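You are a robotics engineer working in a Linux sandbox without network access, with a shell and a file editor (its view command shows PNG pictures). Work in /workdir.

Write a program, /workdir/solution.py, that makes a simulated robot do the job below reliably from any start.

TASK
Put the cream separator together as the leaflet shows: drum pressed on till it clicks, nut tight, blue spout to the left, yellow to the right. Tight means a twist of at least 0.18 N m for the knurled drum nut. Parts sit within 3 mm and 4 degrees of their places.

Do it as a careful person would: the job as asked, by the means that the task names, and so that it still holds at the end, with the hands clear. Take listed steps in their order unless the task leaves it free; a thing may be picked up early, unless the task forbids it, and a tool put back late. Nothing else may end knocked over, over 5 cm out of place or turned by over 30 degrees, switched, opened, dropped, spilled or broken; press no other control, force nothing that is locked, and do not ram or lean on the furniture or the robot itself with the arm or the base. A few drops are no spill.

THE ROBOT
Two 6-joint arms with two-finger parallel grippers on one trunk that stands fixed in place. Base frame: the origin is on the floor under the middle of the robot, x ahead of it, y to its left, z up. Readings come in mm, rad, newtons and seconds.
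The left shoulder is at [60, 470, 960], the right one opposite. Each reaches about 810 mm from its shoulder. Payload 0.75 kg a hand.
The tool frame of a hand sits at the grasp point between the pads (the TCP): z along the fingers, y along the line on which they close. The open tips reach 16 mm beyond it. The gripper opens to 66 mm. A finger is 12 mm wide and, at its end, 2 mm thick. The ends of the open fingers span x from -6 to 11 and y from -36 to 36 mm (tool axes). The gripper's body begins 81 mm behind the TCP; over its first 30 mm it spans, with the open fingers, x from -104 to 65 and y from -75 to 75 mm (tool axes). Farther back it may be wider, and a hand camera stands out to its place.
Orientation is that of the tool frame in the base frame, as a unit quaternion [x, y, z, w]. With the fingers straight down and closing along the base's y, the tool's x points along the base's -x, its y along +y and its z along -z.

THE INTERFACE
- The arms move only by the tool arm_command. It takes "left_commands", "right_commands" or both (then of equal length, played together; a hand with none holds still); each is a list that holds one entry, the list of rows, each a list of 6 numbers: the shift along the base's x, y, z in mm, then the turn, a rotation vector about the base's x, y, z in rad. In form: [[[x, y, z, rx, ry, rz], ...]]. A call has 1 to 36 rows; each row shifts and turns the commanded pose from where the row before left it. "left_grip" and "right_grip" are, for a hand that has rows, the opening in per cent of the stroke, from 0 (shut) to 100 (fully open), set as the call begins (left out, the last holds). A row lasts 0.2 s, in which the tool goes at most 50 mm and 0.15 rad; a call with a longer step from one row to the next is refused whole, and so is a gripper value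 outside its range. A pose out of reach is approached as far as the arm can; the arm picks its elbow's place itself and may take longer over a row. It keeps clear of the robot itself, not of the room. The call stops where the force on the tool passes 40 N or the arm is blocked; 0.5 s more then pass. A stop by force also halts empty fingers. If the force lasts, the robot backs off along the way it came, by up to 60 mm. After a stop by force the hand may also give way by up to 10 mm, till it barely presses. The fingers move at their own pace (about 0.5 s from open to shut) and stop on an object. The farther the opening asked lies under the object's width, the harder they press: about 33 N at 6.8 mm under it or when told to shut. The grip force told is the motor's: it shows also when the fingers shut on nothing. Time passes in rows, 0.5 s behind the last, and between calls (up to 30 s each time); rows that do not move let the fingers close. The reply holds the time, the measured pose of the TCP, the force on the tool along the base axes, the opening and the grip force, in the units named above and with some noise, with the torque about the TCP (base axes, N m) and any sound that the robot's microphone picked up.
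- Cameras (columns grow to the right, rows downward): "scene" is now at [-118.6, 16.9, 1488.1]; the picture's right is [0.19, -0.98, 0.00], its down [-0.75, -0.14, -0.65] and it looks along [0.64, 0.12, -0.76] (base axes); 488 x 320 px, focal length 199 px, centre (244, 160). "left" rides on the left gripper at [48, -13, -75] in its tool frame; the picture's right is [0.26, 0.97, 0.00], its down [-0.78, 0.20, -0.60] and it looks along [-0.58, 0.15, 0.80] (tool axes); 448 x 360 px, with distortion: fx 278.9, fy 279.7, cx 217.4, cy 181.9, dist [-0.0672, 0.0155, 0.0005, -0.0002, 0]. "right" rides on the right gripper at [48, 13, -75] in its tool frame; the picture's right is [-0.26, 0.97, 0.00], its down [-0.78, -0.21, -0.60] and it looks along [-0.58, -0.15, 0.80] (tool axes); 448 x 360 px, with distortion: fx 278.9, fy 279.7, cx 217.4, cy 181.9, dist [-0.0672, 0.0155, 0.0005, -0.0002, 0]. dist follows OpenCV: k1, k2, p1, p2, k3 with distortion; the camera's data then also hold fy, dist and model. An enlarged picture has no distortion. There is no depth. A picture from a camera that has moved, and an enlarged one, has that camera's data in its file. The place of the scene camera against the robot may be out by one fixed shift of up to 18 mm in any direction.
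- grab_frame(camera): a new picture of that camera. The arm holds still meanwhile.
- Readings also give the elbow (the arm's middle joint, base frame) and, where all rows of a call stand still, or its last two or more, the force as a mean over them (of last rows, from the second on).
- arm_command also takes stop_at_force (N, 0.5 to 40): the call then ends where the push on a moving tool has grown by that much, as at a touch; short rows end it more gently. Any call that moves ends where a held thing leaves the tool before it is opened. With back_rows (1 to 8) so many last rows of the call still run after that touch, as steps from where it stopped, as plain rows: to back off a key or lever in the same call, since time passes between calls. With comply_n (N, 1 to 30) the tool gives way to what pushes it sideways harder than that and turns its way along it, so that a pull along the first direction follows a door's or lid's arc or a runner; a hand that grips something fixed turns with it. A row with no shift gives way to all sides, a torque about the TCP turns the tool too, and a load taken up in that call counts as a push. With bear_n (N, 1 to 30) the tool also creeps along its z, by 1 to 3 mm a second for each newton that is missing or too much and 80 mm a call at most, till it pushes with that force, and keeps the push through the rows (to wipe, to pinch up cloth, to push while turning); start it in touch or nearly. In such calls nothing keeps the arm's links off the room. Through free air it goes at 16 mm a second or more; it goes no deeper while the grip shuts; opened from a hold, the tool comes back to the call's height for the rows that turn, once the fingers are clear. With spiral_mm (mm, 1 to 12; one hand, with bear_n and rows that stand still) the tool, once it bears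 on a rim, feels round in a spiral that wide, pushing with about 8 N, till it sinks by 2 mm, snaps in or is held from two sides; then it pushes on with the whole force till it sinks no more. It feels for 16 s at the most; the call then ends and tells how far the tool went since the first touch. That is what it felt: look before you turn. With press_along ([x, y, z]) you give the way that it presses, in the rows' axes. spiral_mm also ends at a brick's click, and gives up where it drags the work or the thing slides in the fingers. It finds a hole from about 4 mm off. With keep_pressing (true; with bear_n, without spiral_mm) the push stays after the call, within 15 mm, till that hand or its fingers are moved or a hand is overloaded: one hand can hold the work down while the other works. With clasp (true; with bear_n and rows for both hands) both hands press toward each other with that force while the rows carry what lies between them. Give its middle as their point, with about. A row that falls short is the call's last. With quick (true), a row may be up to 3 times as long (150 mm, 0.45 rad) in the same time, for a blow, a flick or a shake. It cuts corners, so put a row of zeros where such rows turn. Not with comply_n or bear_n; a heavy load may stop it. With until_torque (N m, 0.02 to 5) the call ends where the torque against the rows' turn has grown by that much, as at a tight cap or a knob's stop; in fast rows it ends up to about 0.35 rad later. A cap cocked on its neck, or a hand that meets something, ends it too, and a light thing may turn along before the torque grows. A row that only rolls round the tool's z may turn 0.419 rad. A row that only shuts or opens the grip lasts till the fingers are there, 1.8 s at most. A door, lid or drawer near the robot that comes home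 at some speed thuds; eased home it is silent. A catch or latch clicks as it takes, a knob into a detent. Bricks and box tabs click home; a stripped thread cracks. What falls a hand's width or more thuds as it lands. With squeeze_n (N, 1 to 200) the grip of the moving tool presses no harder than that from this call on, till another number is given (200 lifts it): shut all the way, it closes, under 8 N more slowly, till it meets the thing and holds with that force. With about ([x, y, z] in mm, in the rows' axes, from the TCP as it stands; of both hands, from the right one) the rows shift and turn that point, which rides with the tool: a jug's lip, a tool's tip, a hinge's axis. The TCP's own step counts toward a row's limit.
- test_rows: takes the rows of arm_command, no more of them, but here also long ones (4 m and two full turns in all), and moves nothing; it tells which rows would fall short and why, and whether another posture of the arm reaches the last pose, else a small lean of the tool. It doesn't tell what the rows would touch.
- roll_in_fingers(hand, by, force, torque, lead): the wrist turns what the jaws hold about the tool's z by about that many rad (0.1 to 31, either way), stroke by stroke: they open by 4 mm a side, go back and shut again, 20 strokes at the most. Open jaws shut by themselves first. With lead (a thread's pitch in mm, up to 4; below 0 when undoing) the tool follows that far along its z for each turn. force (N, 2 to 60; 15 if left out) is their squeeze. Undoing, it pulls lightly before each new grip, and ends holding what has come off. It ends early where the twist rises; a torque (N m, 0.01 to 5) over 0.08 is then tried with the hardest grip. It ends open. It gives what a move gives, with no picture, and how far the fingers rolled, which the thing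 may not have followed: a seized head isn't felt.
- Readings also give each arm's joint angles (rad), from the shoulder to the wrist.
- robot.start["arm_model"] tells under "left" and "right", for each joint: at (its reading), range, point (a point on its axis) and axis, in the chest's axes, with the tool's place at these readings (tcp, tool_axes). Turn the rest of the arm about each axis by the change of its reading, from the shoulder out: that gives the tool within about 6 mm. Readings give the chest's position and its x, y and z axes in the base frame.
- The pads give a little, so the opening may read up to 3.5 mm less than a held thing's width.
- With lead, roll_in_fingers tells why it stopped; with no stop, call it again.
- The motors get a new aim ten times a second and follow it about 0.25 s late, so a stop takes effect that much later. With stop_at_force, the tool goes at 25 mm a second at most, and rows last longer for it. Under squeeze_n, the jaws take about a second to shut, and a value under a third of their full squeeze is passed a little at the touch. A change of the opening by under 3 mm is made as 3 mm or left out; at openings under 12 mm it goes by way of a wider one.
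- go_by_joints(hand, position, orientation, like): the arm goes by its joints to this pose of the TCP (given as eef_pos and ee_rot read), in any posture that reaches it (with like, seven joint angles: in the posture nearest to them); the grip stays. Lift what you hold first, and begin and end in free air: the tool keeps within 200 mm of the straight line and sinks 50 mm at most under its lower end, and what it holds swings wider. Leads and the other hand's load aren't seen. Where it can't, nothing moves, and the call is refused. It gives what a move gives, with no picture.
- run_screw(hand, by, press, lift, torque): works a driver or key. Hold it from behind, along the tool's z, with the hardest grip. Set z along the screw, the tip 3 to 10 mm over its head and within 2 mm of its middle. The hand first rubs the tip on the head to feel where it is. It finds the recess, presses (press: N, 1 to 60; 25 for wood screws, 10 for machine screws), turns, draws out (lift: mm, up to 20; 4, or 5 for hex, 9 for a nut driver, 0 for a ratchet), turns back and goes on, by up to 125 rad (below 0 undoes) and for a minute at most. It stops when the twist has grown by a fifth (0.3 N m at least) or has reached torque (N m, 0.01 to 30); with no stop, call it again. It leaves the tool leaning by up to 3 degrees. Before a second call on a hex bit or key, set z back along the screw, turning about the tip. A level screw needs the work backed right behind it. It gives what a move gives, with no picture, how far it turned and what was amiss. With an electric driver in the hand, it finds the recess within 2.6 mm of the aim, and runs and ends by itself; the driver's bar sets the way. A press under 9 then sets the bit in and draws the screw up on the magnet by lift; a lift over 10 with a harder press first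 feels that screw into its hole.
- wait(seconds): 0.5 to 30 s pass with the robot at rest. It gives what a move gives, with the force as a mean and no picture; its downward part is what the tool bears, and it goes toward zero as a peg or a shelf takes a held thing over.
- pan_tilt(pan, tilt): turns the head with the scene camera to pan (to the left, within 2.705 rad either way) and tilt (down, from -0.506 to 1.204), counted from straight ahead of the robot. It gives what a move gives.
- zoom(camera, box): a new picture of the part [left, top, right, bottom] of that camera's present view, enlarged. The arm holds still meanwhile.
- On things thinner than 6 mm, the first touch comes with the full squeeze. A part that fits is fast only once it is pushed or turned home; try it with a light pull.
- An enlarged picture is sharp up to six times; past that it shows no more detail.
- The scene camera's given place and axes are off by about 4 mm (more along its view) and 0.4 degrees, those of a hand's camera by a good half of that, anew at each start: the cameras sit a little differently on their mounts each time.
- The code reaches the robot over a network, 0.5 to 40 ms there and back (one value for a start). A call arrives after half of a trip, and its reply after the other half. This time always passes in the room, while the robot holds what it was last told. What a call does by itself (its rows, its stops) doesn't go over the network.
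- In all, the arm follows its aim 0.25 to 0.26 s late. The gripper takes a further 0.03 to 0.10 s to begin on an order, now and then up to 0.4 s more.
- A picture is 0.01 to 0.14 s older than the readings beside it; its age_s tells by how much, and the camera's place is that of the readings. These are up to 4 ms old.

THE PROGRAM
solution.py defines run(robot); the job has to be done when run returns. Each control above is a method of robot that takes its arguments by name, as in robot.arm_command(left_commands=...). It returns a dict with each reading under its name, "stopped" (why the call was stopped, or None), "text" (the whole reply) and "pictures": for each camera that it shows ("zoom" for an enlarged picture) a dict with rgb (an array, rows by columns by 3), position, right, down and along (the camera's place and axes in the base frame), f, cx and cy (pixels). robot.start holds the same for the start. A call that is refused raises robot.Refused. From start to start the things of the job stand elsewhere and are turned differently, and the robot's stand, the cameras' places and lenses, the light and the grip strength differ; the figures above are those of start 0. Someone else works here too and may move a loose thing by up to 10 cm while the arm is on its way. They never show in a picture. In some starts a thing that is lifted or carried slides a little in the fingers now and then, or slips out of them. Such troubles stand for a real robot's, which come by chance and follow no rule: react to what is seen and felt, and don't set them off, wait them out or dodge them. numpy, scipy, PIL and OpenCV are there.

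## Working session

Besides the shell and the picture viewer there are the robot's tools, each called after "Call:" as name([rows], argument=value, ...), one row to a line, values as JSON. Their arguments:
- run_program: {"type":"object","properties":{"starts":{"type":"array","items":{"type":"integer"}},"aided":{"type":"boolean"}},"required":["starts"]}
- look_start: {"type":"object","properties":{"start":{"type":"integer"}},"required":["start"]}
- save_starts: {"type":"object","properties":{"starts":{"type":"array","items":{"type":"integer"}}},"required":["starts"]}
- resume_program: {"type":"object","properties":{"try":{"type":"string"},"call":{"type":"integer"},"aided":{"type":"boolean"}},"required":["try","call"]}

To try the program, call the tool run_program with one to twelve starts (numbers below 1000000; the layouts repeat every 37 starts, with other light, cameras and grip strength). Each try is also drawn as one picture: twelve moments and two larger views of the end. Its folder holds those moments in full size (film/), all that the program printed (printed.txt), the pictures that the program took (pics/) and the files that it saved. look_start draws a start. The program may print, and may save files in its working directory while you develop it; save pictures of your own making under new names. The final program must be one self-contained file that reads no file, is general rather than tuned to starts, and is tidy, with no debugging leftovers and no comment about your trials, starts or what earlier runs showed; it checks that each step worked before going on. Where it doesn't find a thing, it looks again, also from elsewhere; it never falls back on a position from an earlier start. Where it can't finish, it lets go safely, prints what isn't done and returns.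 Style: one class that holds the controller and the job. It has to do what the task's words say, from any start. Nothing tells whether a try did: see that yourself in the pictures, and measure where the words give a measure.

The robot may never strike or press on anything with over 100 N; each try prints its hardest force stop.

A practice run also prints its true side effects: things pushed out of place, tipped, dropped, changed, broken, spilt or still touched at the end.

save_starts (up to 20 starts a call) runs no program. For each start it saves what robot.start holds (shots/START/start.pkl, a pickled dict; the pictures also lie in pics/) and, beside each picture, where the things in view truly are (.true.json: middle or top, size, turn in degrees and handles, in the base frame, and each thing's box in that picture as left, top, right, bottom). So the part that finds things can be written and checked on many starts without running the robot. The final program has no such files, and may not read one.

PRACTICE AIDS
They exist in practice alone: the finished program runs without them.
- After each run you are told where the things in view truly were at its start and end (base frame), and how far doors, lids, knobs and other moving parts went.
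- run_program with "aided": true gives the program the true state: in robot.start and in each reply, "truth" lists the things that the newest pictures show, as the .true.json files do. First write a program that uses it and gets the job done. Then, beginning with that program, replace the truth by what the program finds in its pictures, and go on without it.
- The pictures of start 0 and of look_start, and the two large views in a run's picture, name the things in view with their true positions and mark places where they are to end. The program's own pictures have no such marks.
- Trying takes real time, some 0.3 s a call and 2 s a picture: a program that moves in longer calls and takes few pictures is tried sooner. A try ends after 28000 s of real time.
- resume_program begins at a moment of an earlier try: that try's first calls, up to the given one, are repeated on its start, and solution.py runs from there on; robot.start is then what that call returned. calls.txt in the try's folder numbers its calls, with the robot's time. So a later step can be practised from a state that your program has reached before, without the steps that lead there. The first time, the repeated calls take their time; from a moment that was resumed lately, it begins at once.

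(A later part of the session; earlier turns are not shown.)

```bash
cd /workdir; cat src/b_shapes.py src/c_pictures.py dev.py full.py ev.sh
```

```text
# ---------------------------------------------------------------- shapes

def thinned(points, step):
    """About one point for each cube of the given size, in shuffled order."""
    kept = np.unique(np.round(points / step).astype(int), axis=0, return_index=True)[1]
    return points[np.random.default_rng(0).permutation(kept)]


def lathe(profile, place=np.eye(4)):
    """A body of revolution from (radius, height, whether the crease there shows as an edge)."""
    profile = np.array(profile, float)
    corners, rings = profile[:, :2], []
    for a, b in zip(corners, corners[1:]):
        for r, z in np.linspace(a, b, int(norm(b - a) / 1.5) + 2):
            angles = np.linspace(0, 2 * PI, int(r * 4.2) + 2)
            rings.append(np.c_[r * np.cos(angles), r * np.sin(angles), np.full(len(angles), z)])
    middle = (corners[:, 1].min() + corners[:, 1].max()) / 2
    return Record(profile=corners, creases=np.flatnonzero(profile[:, 2]), planes=None, place=place,
                  skin=moved(place, np.vstack(rings)), centre=middle * UP,
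                  size=norm(corners - (0, middle), axis=1).max())


def block(*sections, step=1.5, rounding=0.0):
    """The convex body around rectangles, each (z, x from, x to, y from, y to)."""
    corners = np.array([(x, y, s[0]) for s in sections for x in s[1:3] for y in s[3:5]], float)
    hull, skin = ConvexHull(corners), []
    for triangle in corners[hull.simplices]:
        n = int(norm(triangle - triangle[[1, 2, 0]], axis=1).max() / step) + 1
        i, j = np.triu_indices(n + 1)
        skin.append(np.c_[i, j - i, n - j] / n @ triangle)
    centre = corners.mean(0)
    return Record(corners=corners, planes=np.unique(hull.equations.round(5), axis=0), place=np.eye(4),
                  skin=np.vstack([thinned(np.vstack(skin), step), corners]), centre=centre,
                  size=norm(corners - centre, axis=1).max(), rounding=rounding)


def box(x, y, z, step=1.5, rounding=0.0):
    return block((z[0], *x, *y), (z[1], *x, *y), step=step, rounding=rounding)


def tube(length):
    return lathe([(0, 0, 0), (9.3, 0, 0), (9.3, length, 1), (0, length, 0)],
                 frame((0, -60.5, 18), (PI / 2 + 6.7 / length, 0, 0)))


def tray(hole, length):
    """A spout: a ring-shaped tray with a tube."""
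    return [lathe([(hole, 6.5, 0), (54.5, 0, 0), (54.5, 6.3, 0), (60, 6.3, 1), (60, 32.1, 1), (57.1, 32.1, 1),
                   (57.1, 9.5, 0), (hole + 3.3, 9.5, 0), (hole + 3.3, 22.2, 1), (hole, 22.2, 1), (hole, 6.5, 1)]),
            tube(length)]


TABLE, BOARD_THICKNESS = 750.0, 8.0
BOARD_HALF = np.array([165.0, 400.0])
SHAPES = {
    "board": [box((-165, 165), (-400, 400), (-0.1, 0), 10)],
    "leaflet": [box((0, 2), (-211, 211), (0, 300), 3)],
    "holder": [lathe([(6.6, 0, 0), (18.5, 0, 1), (18.5, 20, 1), (6.6, 20, 1), (6.6, 0, 0)])],
    "motor": [lathe([(0, 0, 0), (72.6, 0, 0), (76.2, 8, 1), (76, 20.7, 0), (68.7, 70.8, 0), (65, 95, 0),
                     (60, 100.2, 1), (60, 118.1, 1), (57.3, 118.1, 1), (57.3, 100.2, 0), (11.6, 100.2, 0),
                     (11.6, 106.5, 1), (5, 106.5, 0), (5, 123, 0), (3.8, 124.5, 1), (0, 124.5, 0)])],
    "drum": [lathe([(0, 0, 0), (28.8, 0, 1), (28.8, 12, 1), (25, 12, 0), (11.2, 34, 1), (7, 34, 0),
                    (7, 56, 1), (5.1, 56, 0), (5.1, 69, 1), (0, 69, 0)])],
    "cone": [lathe([(24, 0, 0), (25.9, 0, 1), (13.8, 20, 0), (10.7, 20, 0), (10.7, 34, 1), (7.5, 34, 1),
                    (7.5, 18, 0), (24, 0, 0)])],
    "cover": [lathe([(27, 0, 0), (29.1, 0, 1), (29.1, 7.6, 1), (17.6, 28.2, 1), (17.6, 43, 0), (16.6, 44.1, 1),
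                     (7.5, 44.1, 1), (7.5, 28, 0), (27, 0, 0)])],
    "nut": [lathe([(6.3, 0, 0), (14.4, 0, 1), (14.4, 10.9, 0), (13.7, 12, 1), (6.3, 12, 1), (6.3, 0, 0)])],
    "blue spout": tray(31.7, 79.5),
    "yellow spout": tray(21.8, 64.8),
    "chamber": [lathe([(0, 0, 0), (54.5, 0, 0), (54.5, 6.5, 0), (60.1, 6.5, 1), (60.1, 42.3, 1), (57.2, 42.3, 1),
                       (57.2, 12, 0), (26.3, 12, 0), (26.3, 24, 1), (23.5, 24, 1), (23.5, 16, 0), (0, 16, 0)])],
    "float": [lathe([(0, 0, 0), (19.6, 0, 0), (21.6, 2, 1), (21.6, 16, 1), (19.6, 18.1, 1), (3.9, 18.1, 0),
                     (3.9, 22, 0), (3, 23.1, 1), (0, 23.1, 0)])],
    "bowl": [lathe([(0, 0, 0), (54.7, 0, 1), (54.7, 6.5, 0), (57.1, 6.5, 0), (91.8, 42.1, 1), (91.8, 84, 1),
                    (88.1, 84, 1), (88.1, 42.8, 1), (57, 10.2, 1), (11.8, 10.2, 0), (11.8, 26.3, 1), (7.8, 26.3, 1),
                    (7.8, 14, 0), (0, 14, 0)])],
    "stopper": [lathe([(0, 0, 0), (5.7, 0, 1), (5.7, 20, 0), (10, 20, 1), (10, 23, 1), (4.7, 23, 0),
                       (4.7, 87, 0), (0, 87, 0)]), box((-22, 22), (-5.8, 5.8), (87, 104.2), rounding=2.5)],
}

SKINS = {name: np.vstack([body.skin for body in bodies]) for name, bodies in SHAPES.items()}
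SPARSE = {name: thinned(skin, 5) for name, skin in SKINS.items()}
DENSE = {name: thinned(skin, 2.5) for name, skin in SKINS.items()}
ROUND = [name for name, bodies in SHAPES.items() if len(bodies) == 1 and bodies[0].planes is None]

# The hand in tool axes. A finger's pad lies at y = 0.
FINGER = block((16, -1, 8, 0, 2), (0, -6, 11, 0, 8), (-20, -15, 16, 0, 17), (-50, -35, 26, 0, 27),
               (-78, -30, 32, 0, 29), step=4)
FINGER_UNDERSIDE = np.array([10.0, 0, 5])
PAD = block((16, -1, 8, 0, 0.1), (0, -6, 11, 0, 0.1), (-5, -8, 12, 0, 0.1), step=1).skin
PALM = [block((-100, -20, 15, -76, 76), (-76, -20, 15, -76, 76), step=6),
        box((-38, 33), (-35, 35), (-100, -76), 6), box((-40, 18), (-28, 28), (-140, -100), 6),
        box((-112, -40), (-25, 25), (-140, -93), 6), box((-35, 35), (-35, 35), (-215, -140), 8)]
CAMERA_CASE = {"left": box((33, 65), (-24, -3), (-93, -73), 5), "right": box((33, 65), (3, 24), (-93, -73), 5)}
CAMERA_MOUNT = {"left": ((48, -13, -75), (-0.58, 0.15, 0.8)), "right": ((48, 13, -75), (-0.58, -0.15, 0.8))}
ARM_LINK = box((-40, 320), (-40, 40), (-40, 40), 12)


def touches(hand, tool, opening, points):
    """Whether a hand comes too close to any of the points."""
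    local = moved(inv(tool), points)
    beside = np.c_[local[:, 0], abs(local[:, 1]) - opening / 2, local[:, 2]]
    tests = [(FINGER, beside, 2.0)] + [(body, local, 5.0) for body in PALM + [CAMERA_CASE[hand]]]
    return any((body.planes[:, :3] @ spots.T + body.planes[:, 3:]).max(0).min() < margin
               for body, spots, margin in tests)


def outline(body, eye, step):
    """Points on a body's creases and silhouette seen from eye, with tangents and surface normals."""
    if body.planes is not None:
        parts = [np.zeros((0, 9))]
        for a, b in itertools.combinations(body.corners, 2):
            outward = np.sign((a + b) / 2 - body.centre) * (a == b)
            if np.count_nonzero(outward) == 2 and np.count_nonzero(outward * (eye - a) > 0) == 1:
                n = int(np.clip(norm(b - a) / step, 1, 120))
                across = unit(np.cross(b - a, eye - a))
                inset = body.rounding * (outward - across * np.sign(across @ outward))
                points = a - inset + np.outer((np.arange(n) + 0.5) / n, b - a)
                normal = unit(outward) + inset / 0.4
                parts.append(np.c_[points, np.tile(np.r_[unit(b - a), normal], (n, 1))])
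        return np.split(np.vstack(parts), 3, axis=1)
    corners = body.profile
    along = unit(np.diff(corners, axis=0))
    outward = along[:, ::-1] * (1, -1)
    at_corner = unit(np.r_[outward[:1], outward] + np.r_[outward, outward[-1:]])
    bearing, rows = np.arctan2(eye[1], eye[0]), [np.zeros((0, 8))]
    for i in body.creases:
        n = int(np.clip(2 * PI * corners[i, 0] / step, 8, 100))
        rows.append(np.c_[bearing + (np.arange(n) + 0.5) * 2 * PI / n,
                          np.tile([*corners[i], 0, 0, *at_corner[i], 1], (n, 1))])
    for a, b, direction, normal in zip(corners, corners[1:], along, outward):
        if b[1] - a[1] > 2:
            grazing = (a[0] + direction[0] / direction[1] * (eye[2] - a[1])) / (norm(eye[:2]) + 1e-6)
            if abs(grazing) < 0.98:
                n = int(np.clip(norm(b - a) / step, 1, 25))
                places = a + np.outer((np.arange(n) + 0.5) / n, b - a)
                rows += [np.c_[np.full(n, bearing + side * np.arccos(grazing)), places,
                               np.tile([*direction, *normal, 0], (n, 1))] for side in (1, -1)]
    rows = np.vstack(rows)
    c, s = np.cos(rows[:, 0]), np.sin(rows[:, 0])
    points, tangents, normals = (np.c_[rows[:, k] * c, rows[:, k] * s, rows[:, k + 1]] for k in (1, 3, 5))
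    return points, tangents + rows[:, 7:] * np.c_[-s, c, 0 * c], normals


def hides(body, points, eye, margin):
    """Which points a body hides from the eye; all in the body's axes."""
    rays = eye - points
    share = np.clip(((body.centre - points) * rays).sum(1) / (rays ** 2).sum(1), 0, 1)
    near = norm(points + share[:, None] * rays - body.centre, axis=1) < body.size + margin
    if not near.any():
        return near
    p, d = points[near], rays[near]
    if body.planes is not None:
        rate = d @ body.planes[:, :3].T + 1e-9
        t = (margin - p @ body.planes[:, :3].T - body.planes[:, 3]) / rate
        near[near] = np.where(rate < 0, t, 0).max(1).clip(0) < np.where(rate > 0, t, 1).min(1).clip(None, 1)
        return near
    (r0, z0), (dr, dz) = body.profile[:-1].T, np.diff(body.profile, axis=0).T
    dz = np.where(abs(dz) < 1e-3, 1e-3, dz)
    radius, growth = r0 + dr / dz * (p[:, 2:] - z0), dr / dz * d[:, 2:]
    a = (d[:, :2] ** 2).sum(1)[:, None] - growth ** 2 + 1e-12
    b = (p[:, :2] * d[:, :2]).sum(1)[:, None] - radius * growth
    square = b * b - a * ((p[:, :2] ** 2).sum(1)[:, None] - radius ** 2)
    t = (np.multiply.outer((1, -1), np.sqrt(abs(square))) - b) / a
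    part = (p[:, 2:] + t * d[:, 2:] - z0) / dz
    near[near] = ((square > 0) & (t > 0) & (t < 1) & (part >= 0) & (part <= 1)).any((0, 2))
    return near


# ---------------------------------------------------------------- pictures

def picture(camera, shot):
    """A camera's picture with its lens data and a field that holds the direction of its edges."""
    given = frame(shot["position"], Rotation.from_matrix(
        np.c_[shot["right"], shot["down"], shot["along"]]).as_rotvec())
    rgb = np.ascontiguousarray(shot["rgb"][..., :3])
    tones = np.sqrt(rgb.astype(np.float32) / 255 + 0.02)
    tones = cv2.GaussianBlur(2 * tones - tones.mean(2, keepdims=True), (0, 0), 0.8)
    smooth = cv2.GaussianBlur(tones, (0, 0), 0.6)
    slope = (cv2.Sobel(smooth, -1, 1, 0) + 1j * cv2.Sobel(smooth, -1, 0, 1)) / 8
    field = (slope ** 2).sum(2)
    power, across = abs(field), np.angle(field) / 2
    rows, columns = np.indices(power.shape, np.float32)
    noise = np.sqrt(np.median(power[power > 0])) if power.any() else 1.0
    for side in (1, -1):
        field *= power >= cv2.remap(power, columns + side * np.cos(across), rows + side * np.sin(across),
                                    cv2.INTER_LINEAR)
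    return Record(camera=camera, given=given, rgb=rgb, tones=tones, noise=noise, blurred={},
                  field=(field / (power + (4 * noise) ** 2)).astype(np.complex64),
                  size=np.array(power.shape[::-1]), bend=shot.get("dist", (0, 0))[:2],
                  focal=np.array([shot["f"], shot.get("fy", shot["f"])]),
                  centre=np.array([shot["cx"], shot["cy"]]) - 0.5)


def project(pic, points):
    flat = points[..., :2] / np.maximum(points[..., 2:], 1)
    square = np.minimum((flat ** 2).sum(-1, keepdims=True), 2)
    return flat * (1 + pic.bend[0] * square + pic.bend[1] * square ** 2) * pic.focal + pic.centre


def in_picture(pic, points):
    pixels = project(pic, points)
    return (points[:, 2] > 25) & ((pixels > 3) & (pixels < pic.size - 4)).all(1)


def trace(pic, camera, points, tangents):
    """Pixels of outline points, the outline's normals there, and the pixels' rate per mm of shift."""
    local = moved(inv(camera), points)
    pixels = project(pic, local)
    rates = np.stack([project(pic, local + 0.01 * axis) - pixels for axis in camera[:3, :3]], -1) / 0.01
    along = unit((rates @ tangents[..., None])[..., 0])
    return pixels, along[:, ::-1] * (1, -1), rates


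def agreement(pic, pixels, normals, blur):
    """How well edges run along outlines, summed over their points; pixels is points x 2 x trials."""
    if blur not in pic.blurred:
        pairs = pic.field.view(np.float32).reshape(pic.field.shape + (2,))
        field = (cv2.GaussianBlur(pairs, (0, 0), blur) * np.float32(2.5 * blur)).view(np.complex64)[..., 0]
        field[[0, -1]] = field[:, [0, -1]] = 0
        pic.blurred[blur] = (field / np.maximum(abs(field), 1)).ravel()
    columns, rows = ((pixels[:, k] + 0.5).astype(np.int32).clip(0, pic.size[k] - 1) for k in (0, 1))
    wanted = ((normals[:, 0] - 1j * normals[:, 1]) ** 2).astype(np.complex64)
    return (wanted @ pic.blurred[blur][rows * pic.size[0] + columns]).real


def nearest_edges(pic, pixels, normals, reach):
    """The distance along each normal to the likeliest edge, and how clear that edge is."""
    offsets = np.arange(-int(reach) - 2, int(reach) + 2.01, 0.5)
    line = pixels[:, None] + offsets[:, None] * normals[:, None]
    aside = 1.5 * normals[:, None, ::-1] * (1, -1)
    before, middle, after = (cv2.remap(pic.tones, (line + k * aside).astype(np.float32), None, cv2.INTER_LINEAR,
                                       borderMode=cv2.BORDER_REPLICATE) for k in (-1, 0, 1))
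    profile = (before + middle + after) / 3
    slope = norm(profile[:, 2:] - profile[:, :-2], axis=2)
    left, peak, right, offsets = slope[:, :-2], slope[:, 1:-1], slope[:, 2:], offsets[2:-2]
    crosswise = norm(after - before, axis=2)[:, 2:-2] / 3
    clear = peak / (peak + 4 * pic.noise) * (
        (peak >= left) & (peak > right) & (peak > 2.5 * pic.noise) & (peak > 2 * crosswise))
    best = np.arange(len(pixels)), (clear * np.exp(-(offsets / reach) ** 2)).argmax(1)
    shift = 0.25 * (left[best] - right[best]) / (left[best] - 2 * peak[best] + right[best] - 1e-9)
    return offsets[best[1]] + shift.clip(-0.25, 0.25), clear[best]


def unhidden(points, eye, obstacles):
    seen = np.ones(len(points), bool)
    for body, to_body, margin in obstacles:
        if seen.any():
            seen[seen] = ~hides(body, moved(to_body, points[seen]), moved(to_body, eye), margin)
    return seen


def as_obstacles(bodies, pose):
    return [(body, inv(pose @ body.place), 0.0) for body in bodies]


def visible_outline(pic, camera, bodies, pose, obstacles, spacing=5):
    """The outline points of a part that a camera sees, and their tangents, in the part's axes."""
    eye, found = moved(inv(pose), camera[:3, 3]), []
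    for body in bodies:
        step = spacing * norm(eye - moved(body.place, body.centre)) / pic.focal[0]
        points, tangents, normals = outline(body, moved(inv(body.place), eye), step)
        found.append(np.c_[moved(body.place, points), tangents @ body.place[:3, :3].T,
                           moved(body.place, points + 0.4 * normals)])
    found = np.vstack(found)
    found = found[in_picture(pic, moved(inv(camera) @ pose, found[:, :3]))]
    found = found[unhidden(moved(pose, found[:, 6:]), camera[:3, 3], obstacles)]
    return found[:, :3], found[:, 3:6]


"""dev wrapper: logging, overlays, checkpoints"""
import sys,os,time,pickle,traceback; sys.path.insert(0,'/workdir')
import numpy as np,cv2
from PIL import Image
import sep
from sep import *
np.set_printoptions(precision=2,suppress=True,linewidth=220)
NAMES={'separator motor':'motor','separator drum':'drum','dividing cone':'cone','drum cover':'cover','knurled drum nut':'nut','skim milk spout':'blue spout','cream spout':'yellow spout','float chamber':'chamber','milk float':'float','separator bowl':'bowl','milk stopper':'stopper','dairy board':'board'}
LOG=open('log.txt','w') if os.path.basename(os.getcwd())!='workdir' else sys.stdout
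def log(*a): print(*a,file=LOG,flush=True)
class Spy:
    def __init__(s,robot,n=0): s.r=robot; s.n=n; s.start=robot.start; s.Refused=robot.Refused; s.truth={}; s.rec=[]; s.note(robot.start)
    def note(s,r):
        for t in r.get('truth') or []:
            if t['name'] in NAMES: s.truth[NAMES[t['name']]]=t
    def __getattr__(s,k):
        f=getattr(s.r,k)
        def g(**kw):
            s.n+=1; t=time.time(); r=f(**kw); s.note(r); r['real']=time.time()-t
            s.rec.append((s.n,k,kw,{a:b for a,b in r.items() if a not in('pictures','truth','arm_model')}))
            extra=[l for l in r['text'].split('\n') if not l.startswith(('t:','left_','right_','chest','head')) and 'joints allow' not in l] if k not in('zoom','grab_frame') else []
            if r.get('stopped') or extra: log(f'   !{s.n} {k}',r.get('stopped'),' | '.join(extra)[:300])
            return r
        return g
def ov(a,pic,views):
    im=pic.rgb.copy(); sc=1 if im.shape[1]>600 else 2
    im=cv2.resize(im,None,fx=sc,fy=sc,interpolation=cv2.INTER_CUBIC)
    for v in views:
        if v.pic is pic:
            for p in (a.traced(v,a.state)[0]+.5)*sc-.5: cv2.circle(im,tuple(np.round(p*16).astype(int)),14,(0,255,0) if v.quality>MATCHED else (255,0,0),-1,cv2.LINE_AA,4)
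    return im
def fmt(u): return '[%.1f %.1f %.1f|%.1f %.1f %.1f]'%(*u[:3],*np.degrees(u[3:]))
class Dev(Assembler):
    quiet=0; shots=0
    def rel(s,n):
        P=s.pose(n); M=s.pose('motor'); a=P[:3,2]
        return '(%.1f %.1f %.1f tilt %.1f %.1f%s)'%(*(P-M)[:3,3],np.degrees(np.arcsin(a[0])),np.degrees(np.arcsin(a[1])),'' if n in ROUND else ' yaw %.1f'%np.degrees(np.arctan2(P[1,0],P[0,0])))
    def err(s,n):
        T=s.robot.truth
        if n not in T or 'motor' not in T: return ''
        L=SKINS[n]; c=moved(s.pose(n),(L.max(0)+L.min(0))/2); o=np.array([*T['motor']['centre'][:2],758])-s.pose('motor')[:3,3]
        return 'err%s tt%s'%((c+o-T[n]['centre']).round(1),T[n]['tilt'])
    def match(s,pics,name):
        pre=pickle.dumps(s.pack()); s._v=[]; q=super().match(pics,name); n=s.robot.n; tag=f'{n:04d}'
        while os.path.exists(f'ov/{tag}.pkl'): tag+='b'
        os.makedirs('ov',exist_ok=True); pickle.dump((pre,[{**{k:getattr(p,k) for k in('camera','given','rgb','bend','focal','centre')}} for p in pics],name),open(f'ov/{tag}.pkl','wb'))
        for p in pics: Image.fromarray(ov(s,p,s._v)).save(f'ov/{tag}_{p.camera}.jpg',quality=88)
        log(f' {tag} match {name} q'+'/'.join('%.2f'%x for x in q),' '.join(p.camera[0].upper()+':'+','.join(f'{v.name[:3]}{v.quality*100:.0f}'+(f'/{len(v.points)}' if v.name==name else '') for v in s._v if v.pic is p and (v.name==name or v.quality<.5)) for p in pics),s.rel(name) if name in s.anchor else '',s.err(name) if name in s.anchor else '')
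        return q
    def fit(s,pics,names):
        s._v=super().fit(pics,names); return s._v
    def find(s,name,*a,**k):
        t=time.time(); e=super().find(name,*a,**k); log(f' {s.robot.n} find {name} {e:.1f} {time.time()-t:.0f}s',s.rel(name) if e and 'motor' in s.anchor else '',s.err(name) if e and 'motor' in s.anchor else ''); return e
    def drive(s,hand,path,*a,**k):
        r=super().drive(hand,path,*a,**k); want=s.links(hand,path[-1])[5]; T=s.tool(hand)
        log(f'  {s.robot.n} drive {hand[0]} {len(path)}{"" if r else " FAILED"} miss',fmt(np.r_[(T-want)[:3,3],untwist(T@inv(want))[3:]]),'F',np.round(s.now[hand+'_contact_force']).astype(int),'w%.1f'%s.now[hand+'_gripper_width'],k or ''); return r
    def grip(s,hand,opening,**k):
        w=super().grip(hand,opening,**k); log(f'  {s.robot.n} grip {hand[0]} {opening:.0f} -> {w} f{s.now[hand+"_grasp_force"]}'); return w
    def route(s,*a,**k):
        t=time.time(); r=super().route(*a,**k)
        if r is None or time.time()-t>2: log('  route',a[0],r is not None,'%.1fs'%(time.time()-t))
        return r
    def plan(s,name,*a,**k):
        t=time.time(); m=super().plan(name,*a,**k)
        if m is None: log('PLAN',name,None)
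        else:
            T=s.pose(name)@m.tool if name in s.anchor else m.tool; G=m.goal@m.hold; f=lambda T:np.degrees(np.arccos(-T[2,2]))
            log(f'PLAN {name} {m.hand} w{m.kind.width:.0f} tilt {f(T):.0f}->{f(G):.0f} final {m.final} cost {m.cost:.1f} {time.time()-t:.1f}s')
        return m
    def transfer(s,m):
        s.checkpoint(m.name[:3]+str(s.robot.n)); r=super().transfer(m); log('TRANSFER',m.name,r,s.misfit(m.name,s.rest(m.name)) if m.name in s.anchor and m.final else ''); tr(s,m.name); return r
    def motor_heading(s):
        r=super().motor_heading(); log('HEADING %.1f'%np.degrees(r)); tr(s,'nut'); return r
    def turn_nut(s,st,*a):
        r=super().turn_nut(st,*a); T=s.robot.truth
        o=OTHER[st.hand]; log('STROKE',a,r,'h%.1f'%(s.pose('nut')-s.pose('motor'))[2,3],*([f"rel {(T['nut']['yaw']-T['motor']['yaw'])%360:.0f} z{T['nut']['centre'][2]:.0f} motor {T['motor']['centre'][:2]} {T['motor']['yaw']:.0f}"] if 'nut' in T and 'motor' in T else []),'helper',np.round(s.now[o+'_contact_force']).astype(int),(s.tool(o)-s.pose('motor'))[:3,3].round(1)); return r
    def tighten(s): s.checkpoint('tighten'); return super().tighten()
    def astray(s,p):
        r=super().astray(p)
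        if r: log(f' {s.robot.n} ASTRAY',r,[(v.name[:3],round(v.quality,2),len(v.points)) for v in s._v if v.name in r]); os.makedirs('ov',exist_ok=True); Image.fromarray(ov(s,p,s._v)).save(f'ov/{s.robot.n:04d}_astray.jpg',quality=85)
        return r
    def pack(s): return {k:v for k,v in vars(s).items() if k not in('robot','_v','plain')}
    def checkpoint(s,tag):
        s.read(s.robot.wait(seconds=0.5)); log(f'CHECKPOINT {tag} call {s.robot.n}')
        pickle.dump((s.pack(),s.plain,s.robot.n,s.robot.truth),open(f'ck_{tag}.pkl','wb'))
def _wrap(k):
    def f(s,*a,**kw):
        r=getattr(Assembler,k)(s,*a,**kw)
        if not r or k in('press',): log(f' {s.robot.n} {k.upper()}',r)
        return r
    setattr(Dev,k,f)
for k in('hold_down','approach','pick','bring','align','lower','press','insert','put_back','search_for','watch','travel','settle'): _wrap(k)
def start(robot,cls=Dev,resume=None):
    if resume is None: return cls(Spy(robot))
    d,plain,n,truth=pickle.load(open(resume,'rb')); a=cls.__new__(cls); vars(a).update(d); a.plain=plain; a.robot=Spy(robot,n); a.robot.truth={**truth,**a.robot.truth}; a.read(robot.start); return a
def guarded(a,f):
    t=time.time()
    try: f(a)
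    except Exception: log(traceback.format_exc()); print('CRASH',traceback.format_exc()[-400:])
    pickle.dump(a.robot.rec,open('rec.pkl','wb')); R=a.robot.rec; T=[e[3]['t'] for e in R if 't' in e[3]] or [0]; log('END calls',a.robot.n,'real %.0fs sim %.0fs cpu %.0fs'%(time.time()-t,T[-1]-T[0],time.process_time()),{k:(sum(e[1]==k for e in R),round(sum(e[3]['real'] for e in R if e[1]==k))) for k in {e[1] for e in R}})
def tr(a,n):
    T=a.robot.truth
    if n not in T or 'motor' not in T: return
    M=np.array([*T['motor']['centre'][:2],758]); t=T[n]; L=SKINS[n]
    P=frame(t['centre'],(0,0,np.radians(t['yaw'])))@frame(-(L.max(0)+L.min(0))/2)
    log('TRUE',n,(P[:3,3]-M).round(1),'yaw',t['yaw'],'tilt',t['tilt'],'foot',np.array(t['foot_top_z'])-758,'motor',T['motor']['centre'],T['motor']['yaw'])
import sys; sys.path.insert(0,'/workdir')
from dev import *
def run(robot): guarded(start(robot),lambda a:a.run())
#!/bin/bash
# events of a run folder
grep -v -E "^  [0-9]+ (drive . [0-9]+ miss|grip)|^ [0-9]+b* match|CHECKPOINT|^STROKE|^TRUE|find .*err" /workdir/runs/$1/log.txt | cut -c1-${2:-150}
```

```bash
cd /workdir; ls runs | tail -20; ./ev.sh 032_start39 200 | tail -50; echo; grep -n "" runs/032_start39/log.txt | sed -n '/CHECKPOINT sto750/,+75p' | cut -c1-220
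```

```text
022_start0
023_start0
024_start0
025_start0
026_start0
027_start1
027_start2
027_start22
027_start3
028_start22
029_start22
029_start34
029_start5
029_start9
030_start9
031_start5
032_start39
032_start42
032_start57
032_start68
PLAN drum right w14 tilt 30->30 final True cost 0.6 0.1s
   !70 arm_command None heard: snap
 70 PRESS True
TRANSFER drum True [0.22 0.29 0.29 0.  ]
PLAN cone right w22 tilt 30->30 final True cost 1.1 0.1s
TRANSFER cone True [0.41 0.58 0.47 0.  ]
PLAN cover left w35 tilt 45->45 final True cost 1.3 0.1s
 164 LOWER False
TRANSFER cover True [0.25 0.39 0.42 0.  ]
PLAN nut right w29 tilt 30->30 final True cost 1.1 0.1s
TRANSFER nut True [0.27 0.23 0.47 0.  ]
HEADING 0.0
PLAN stopper right w12 tilt 65->65 final True cost 18.6 2.0s
PLAN stopper right w44 tilt 45->45 final False cost 15.2 1.8s
PLAN blue spout right w3 tilt 0->0 final False cost 8.8 0.5s
TRANSFER blue spout True 
PLAN blue spout right w3 tilt 23->23 final True cost 0.4 0.1s
TRANSFER blue spout True [1.12 0.16 0.05 0.13]
PLAN yellow spout right w50 tilt 30->30 final True cost 1.6 0.1s
TRANSFER yellow spout True [0.26 0.05 0.24 0.23]
PLAN chamber right w3 tilt 38->38 final True cost 0.9 0.0s
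TRANSFER chamber True [0.52 0.07 0.14 0.  ]
PLAN float left w43 tilt 37->38 final True cost 1.9 0.0s
TRANSFER float True [1.96 0.66 0.33 0.  ]
PLAN bowl left w4 tilt 38->38 final True cost 1.3 0.1s
TRANSFER bowl True [0.75 0.55 0.06 0.  ]
PLAN stopper right w12 tilt 65->65 final True cost 19.0 1.6s
 744 APPROACH False
TRANSFER stopper False [120.89 214.48   0.38   0.  ]
PLAN stopper right w12 tilt 65->65 final True cost 17.4 1.9s
 785 LOWER False
 800 LOWER False
 815 LOWER False
 816 INSERT False
  route right True 2.1s
 819 PUT_BACK None
TRANSFER stopper False 
 829 ASTRAY ['stopper'] []
 837 ASTRAY ['stopper'] []
 837 find stopper 0.0 8s  
 839 find stopper 0.0 5s  
 843 find stopper 0.0 5s  
 846 find stopper 0.0 7s  
 849 find stopper 0.0 6s  
 852 find stopper 0.0 5s  
 855 find stopper 0.0 5s  
 858 find stopper 0.0 5s  
 861 find stopper 0.0 5s  
 862 SEARCH_FOR False
END calls 862 real 2307s sim 1176s cpu 130s {'pan_tilt': (1, 1), 'zoom': (292, 98), 'arm_command': (489, 2027), 'grab_frame': (67, 26), 'wait': (13, 11)}

676:CHECKPOINT sto750 call 751
677:  752 drive r 3 miss [-0.6 1.1 -0.2|-0.3 0.1 -0.0] F [10  3 -3] w36.0 
678: 0753 match stopper q0.99/0.64 R:sto99/28,sto64/62 (113.1 -44.2 -0.5 tilt 0.2 0.4 yaw 124.6) err[-0.7  0.2 -0.4] tt0
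679:  754 drive r 4 miss [-1.4 -0.2 0.3|0.1 0.0 -0.4] F [-8 -4  2] w36.0 
680: 0755 match stopper q0.96/0.82 R:sto96/28,sto82/54 (113.3 -43.6 -0.5 tilt 0.2 0.3 yaw 124.9) err[-0.5  0.7 -0.4] tt0
681:  756 drive r 3 miss [-1.4 -0.5 -1.8|-0.2 0.2 -0.1] F [-10  -3   2] w36.0 
682: 0757 match stopper q0.98/0.80 R:sto98/31,sto80/48 (113.2 -43.6 -0.4 tilt 0.2 0.4 yaw 125.0) err[-0.6  0.8 -0.3] tt0
683:  758 drive r 1 miss [-1.1 0.6 -2.2|-0.1 0.3 0.1] F [-7 -2  2] w36.0 
684:  759 drive r 1 miss [0.7 -0.9 -2.1|0.1 0.1 -0.2] F [ 3  3 -3] w36.0 
685:  760 drive r 1 miss [0.4 -0.7 0.4|-0.2 -0.2 -0.2] F [10  4 -3] w36.0 
686:  761 grip r 0 -> 10.9 f27.2
687:  762 drive r 2 miss [-1.6 0.2 -6.4|-0.0 0.5 0.3] F [ 2  0 -3] w10.9 
688: 0763 match stopper q0.88 R:sto88/33,sto63/11 (123.0 -37.2 9.5 tilt -0.5 0.1 yaw 78.2) err[-0.4  0.9  1.6] tt5
689:  765 drive r 22 miss [0.5 -1.2 2.9|-0.2 -0.1 -0.2] F [-5 -3 -2] w10.9 
690:  766 grip l 66 -> 66.0 f0.0
691:  767 drive l 3 miss [-1.6 0.7 1.9|-0.2 -0.9 0.4] F [-7  3 -3] w66.0 
692:  768 drive r 2 miss [0.3 -0.6 -0.2|-0.4 -0.1 -0.1] F [6 2 2] w10.9 
693: 0771 match stopper q0.47/0.53 S:sto26/82,sto35/30 L:sto57/101,sto69/53 R:sto68/33,sto21/10 (0.1 -5.5 231.0 tilt 0.4 3.7 yaw 89.4) err[-1.5 -1.1  1. ] tt6
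694: 0771b match stopper q0.70/0.48 S:sto68/82,sto56/32 L:sto73/99,sto55/58 R:sto69/33,sto24/26 (0.3 -6.7 230.2 tilt 0.5 5.4 yaw 91.4) err[-1.3 -0.8  0.1] tt6
695:  772 drive r 2 miss [0.8 -0.1 0.3|-0.2 -0.1 0.0] F [8 5 0] w10.9 
696:  773 drive r 1 miss [-0.4 -0.8 0.1|-0.0 -0.1 -0.2] F [8 3 1] w10.9 
697:  774 drive r 1 miss [-0.3 -0.7 0.4|-0.0 0.0 -0.3] F [-7 -5 -2] w10.9 
698: 0777 match stopper q0.71/0.70 S:sto70/82,sto74/33 L:sto71/101,sto69/59 R:sto73/33,sto64/16 (-0.4 -0.2 232.8 tilt 0.3 -0.1 yaw 89.3) err[-1.1 -0.3 -0.1] tt0
699:  778 drive r 3 miss [0.8 -1.1 6.5|0.3 0.2 -0.3] F [-4 -3  7] w10.9 {'push': 4, 'learn': False}
700: 0781 match stopper q0.68/0.63 S:sto66/75,sto67/33 L:sto68/77,sto58/61 R:sto74/33,sto71/17 (0.5 -0.2 220.7 tilt 0.4 -0.3 yaw 89.6) err[-1.1 -0.5  0.8] tt0
701:  782 drive r 1 miss [0.8 -1.2 6.3|0.6 0.2 -0.2] F [-2 -3 11] w10.9 {'push': 9, 'learn': False}
702: 0785 match stopper q0.68/0.66 S:sto66/74,sto73/33 L:sto68/77,sto64/62 R:sto71/33,sto62/17 (0.7 -0.1 220.7 tilt 0.4 -0.6 yaw 89.6) err[-0.9 -0.6  0.8] tt0
703: 785 LOWER False
704:  786 drive r 1 miss [0.4 0.8 -2.5|-0.5 0.2 0.0] F [-2 -1 -6] w10.9 
705:  787 drive r 1 miss [0.2 -0.2 -4.4|-0.2 0.3 0.0] F [-1 -1 -6] w10.9 
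706:  788 drive r 1 miss [-0.0 -0.4 -3.9|-0.4 0.4 0.1] F [-2 -2 -6] w10.9 
707:  789 drive r 1 miss [0.4 -0.2 -1.3|-0.2 0.0 0.0] F [-3 -2 -5] w10.9 
708: 0792 match stopper q0.57/0.66 S:cha45,bow14,sto64/82,sto73/33 L:bow1,sto46/101,sto63/60 R:bow0,sto74/33,sto60/17 (0.3 -0.9 230.4 tilt 0.2 0.4 yaw 90.0) err[-0.6 -0.6  0.5] tt1
709:  793 drive r 3 miss [1.5 -0.8 6.4|0.6 -0.2 -0.3] F [2 0 6] w10.9 {'push': 4, 'learn': False}
710: 0796 match stopper q0.67/0.64 S:yel48,cha45,sto63/76,sto72/33 L:bow49,sto68/77,sto60/61 R:sto75/33,sto63/17 (1.6 0.4 220.8 tilt 0.0 -0.4 yaw 89.6) err[-1.4  0.1  0.9] tt0
711:  797 drive r 1 miss [1.1 -0.5 6.5|0.8 -0.3 0.0] F [-4 -4 10] w10.9 {'push': 9, 'learn': False}
712: 0800 match stopper q0.68/0.61 S:cha50,sto64/75,sto63/33 L:sto69/77,sto59/62 R:sto75/33,sto64/17 (1.5 0.6 220.9 tilt -0.2 -0.6 yaw 89.9) err[-1.6  0.   1. ] tt0
713: 800 LOWER False
714:  801 drive r 2 miss [-0.3 0.5 -2.8|-0.1 0.1 0.2] F [-3 -1 -5] w10.9 
715:  802 drive r 1 miss [0.2 0.3 -6.1|-0.1 0.3 -0.1] F [ 0 -1 -6] w10.9 
716:  803 drive r 1 miss [-1.1 0.5 -3.9|-0.2 0.2 0.2] F [-1  0 -6] w10.9 
717:  804 drive r 1 miss [-0.2 0.2 0.2|-0.1 -0.0 0.4] F [-3 -1 -5] w10.9 
718: 0807 match stopper q0.52/0.59 S:bow15,sto63/82,sto74/33 L:bow1,sto38/101,sto66/60 R:bow0,sto71/31,sto0/16 (0.4 -0.1 232.3 tilt -0.2 0.1 yaw 90.3) err[-1.8  0.  -0.6] tt1
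719: 0807b match stopper q0.51/0.62 S:bow15,sto61/82,sto77/33 L:bow1,sto36/101,sto66/60 R:bow0,sto73/31,sto0/11 (0.6 0.0 232.2 tilt -0.2 -0.0 yaw 90.5) err[-1.6  0.  -0.7] tt1
720:  808 drive r 3 miss [1.5 -0.5 6.1|0.9 -0.2 -0.4] F [4 0 8] w10.9 {'push': 4, 'learn': False}
721: 0811 match stopper q0.71/0.68 S:cha28,bow39,sto68/75,sto66/33 L:sto72/73,sto69/62 R:sto72/33,sto67/16 (2.0 0.8 220.7 tilt 0.0 -0.7 yaw 89.6) err[-1.  -0.9  0.8] tt0
722:  812 drive r 1 miss [1.1 -1.0 6.3|0.9 -0.1 -0.6] F [ 5  2 10] w10.9 {'push': 9, 'learn': False}
723: 0815 match stopper q0.69/0.68 S:cha29,bow39,sto69/76,sto65/33 L:bow49,sto71/77,sto69/61 R:sto67/33,sto73/15 (1.9 0.7 220.8 tilt -0.1 -0.8 yaw 89.3) err[-1.2 -1.   0.9] tt1
724: 815 LOWER False
725:  816 drive r 1 miss [-0.5 0.2 -3.1|-0.4 0.3 0.2] F [ 1  1 -6] w10.9 
726: 816 INSERT False
727:  route right True 2.1s
728:  818 drive r 21 miss [-1.4 6.2 8.7|0.5 -0.7 0.1] F [-6 -2  2] w10.9 
729:  819 drive r 4 miss [1.1 -1.2 8.3|0.9 -0.4 -0.3] F [-4 -2  6] w10.9 {'push': 3, 'learn': False}
730: 819 PUT_BACK None
731:  820 grip r 36 -> 36.0 f0.0
732:  821 drive r 6 miss [4.1 -1.1 5.0|0.4 -0.5 -0.8] F [ 9  2 -2] w36.0 
733: 0823 match stopper q0.00/0.17 S:blu40,yel29,yel24,cha28,bow8 R:mot50,boa0,sto0/26,sto17/66 (125.2 -41.5 9.4 tilt -0.2 -0.5 yaw 76.8) err[-8.  15.1 44.5] tt98
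734: 0823b match stopper q0.00/0.49 S:blu39,yel29,yel25,cha28,bow8 R:mot50,boa0,sto0/21,sto49/66 (124.3 -38.3 6.4 tilt -0.2 -0.5 yaw 75.8) err[-8.8 18.3 41.5] tt98
735:TRANSFER stopper False 
736:TRUE stopper [133.  -57.  -35.1] yaw -83.0 tilt 98 foot [-1. 36.] motor [514.0, -25.0, 820.0] -90.0
737: 829 ASTRAY ['stopper'] []
738:  830 drive l 3 miss [-0.3 -0.9 -0.3|0.0 -0.3 0.2] F [3 0 2] w66.0 
739:  831 drive r 3 miss [1.9 -0.3 5.6|0.3 -0.0 0.1] F [ 4 -1  2] w36.0 
740: 837 ASTRAY ['stopper'] []
741: 837 find stopper 0.0 8s  
742:  838 drive l 3 miss [0.3 2.0 2.2|0.0 0.1 0.2] F [-4  5 -2] w66.0 
743: 0839 match motor q0.74 L:mot74/60,bow10 (0.0 0.0 0.0 tilt 0.0 -0.0) err[ 0.  -0.   0.2] tt0
744: 839 find stopper 0.0 5s  
745:  840 drive l 3 miss [-2.8 1.2 -1.0|0.1 -0.3 -0.1] F [3 0 2] w66.0 
746:  841 grip r 66 -> 66.0 f0.0
747:  842 drive r 3 miss [0.4 1.3 3.2|-0.0 0.1 -0.3] F [-4 -4 -1] w66.0 
748: 0843 match motor q0.68 R:mot68/80,bow7 (0.0 0.0 0.0 tilt 0.0 -0.0) err[ 0.  -0.   0.2] tt0
749: 843 find stopper 0.0 5s  
750:  844 drive r 3 miss [2.4 -0.5 4.3|-0.1 -0.1 -0.1] F [3 2 2] w66.0 
751:  845 drive l 3 miss [2.0 -0.8 -0.0|-0.1 -0.5 0.4] F [-2  2  0] w66.0 
```

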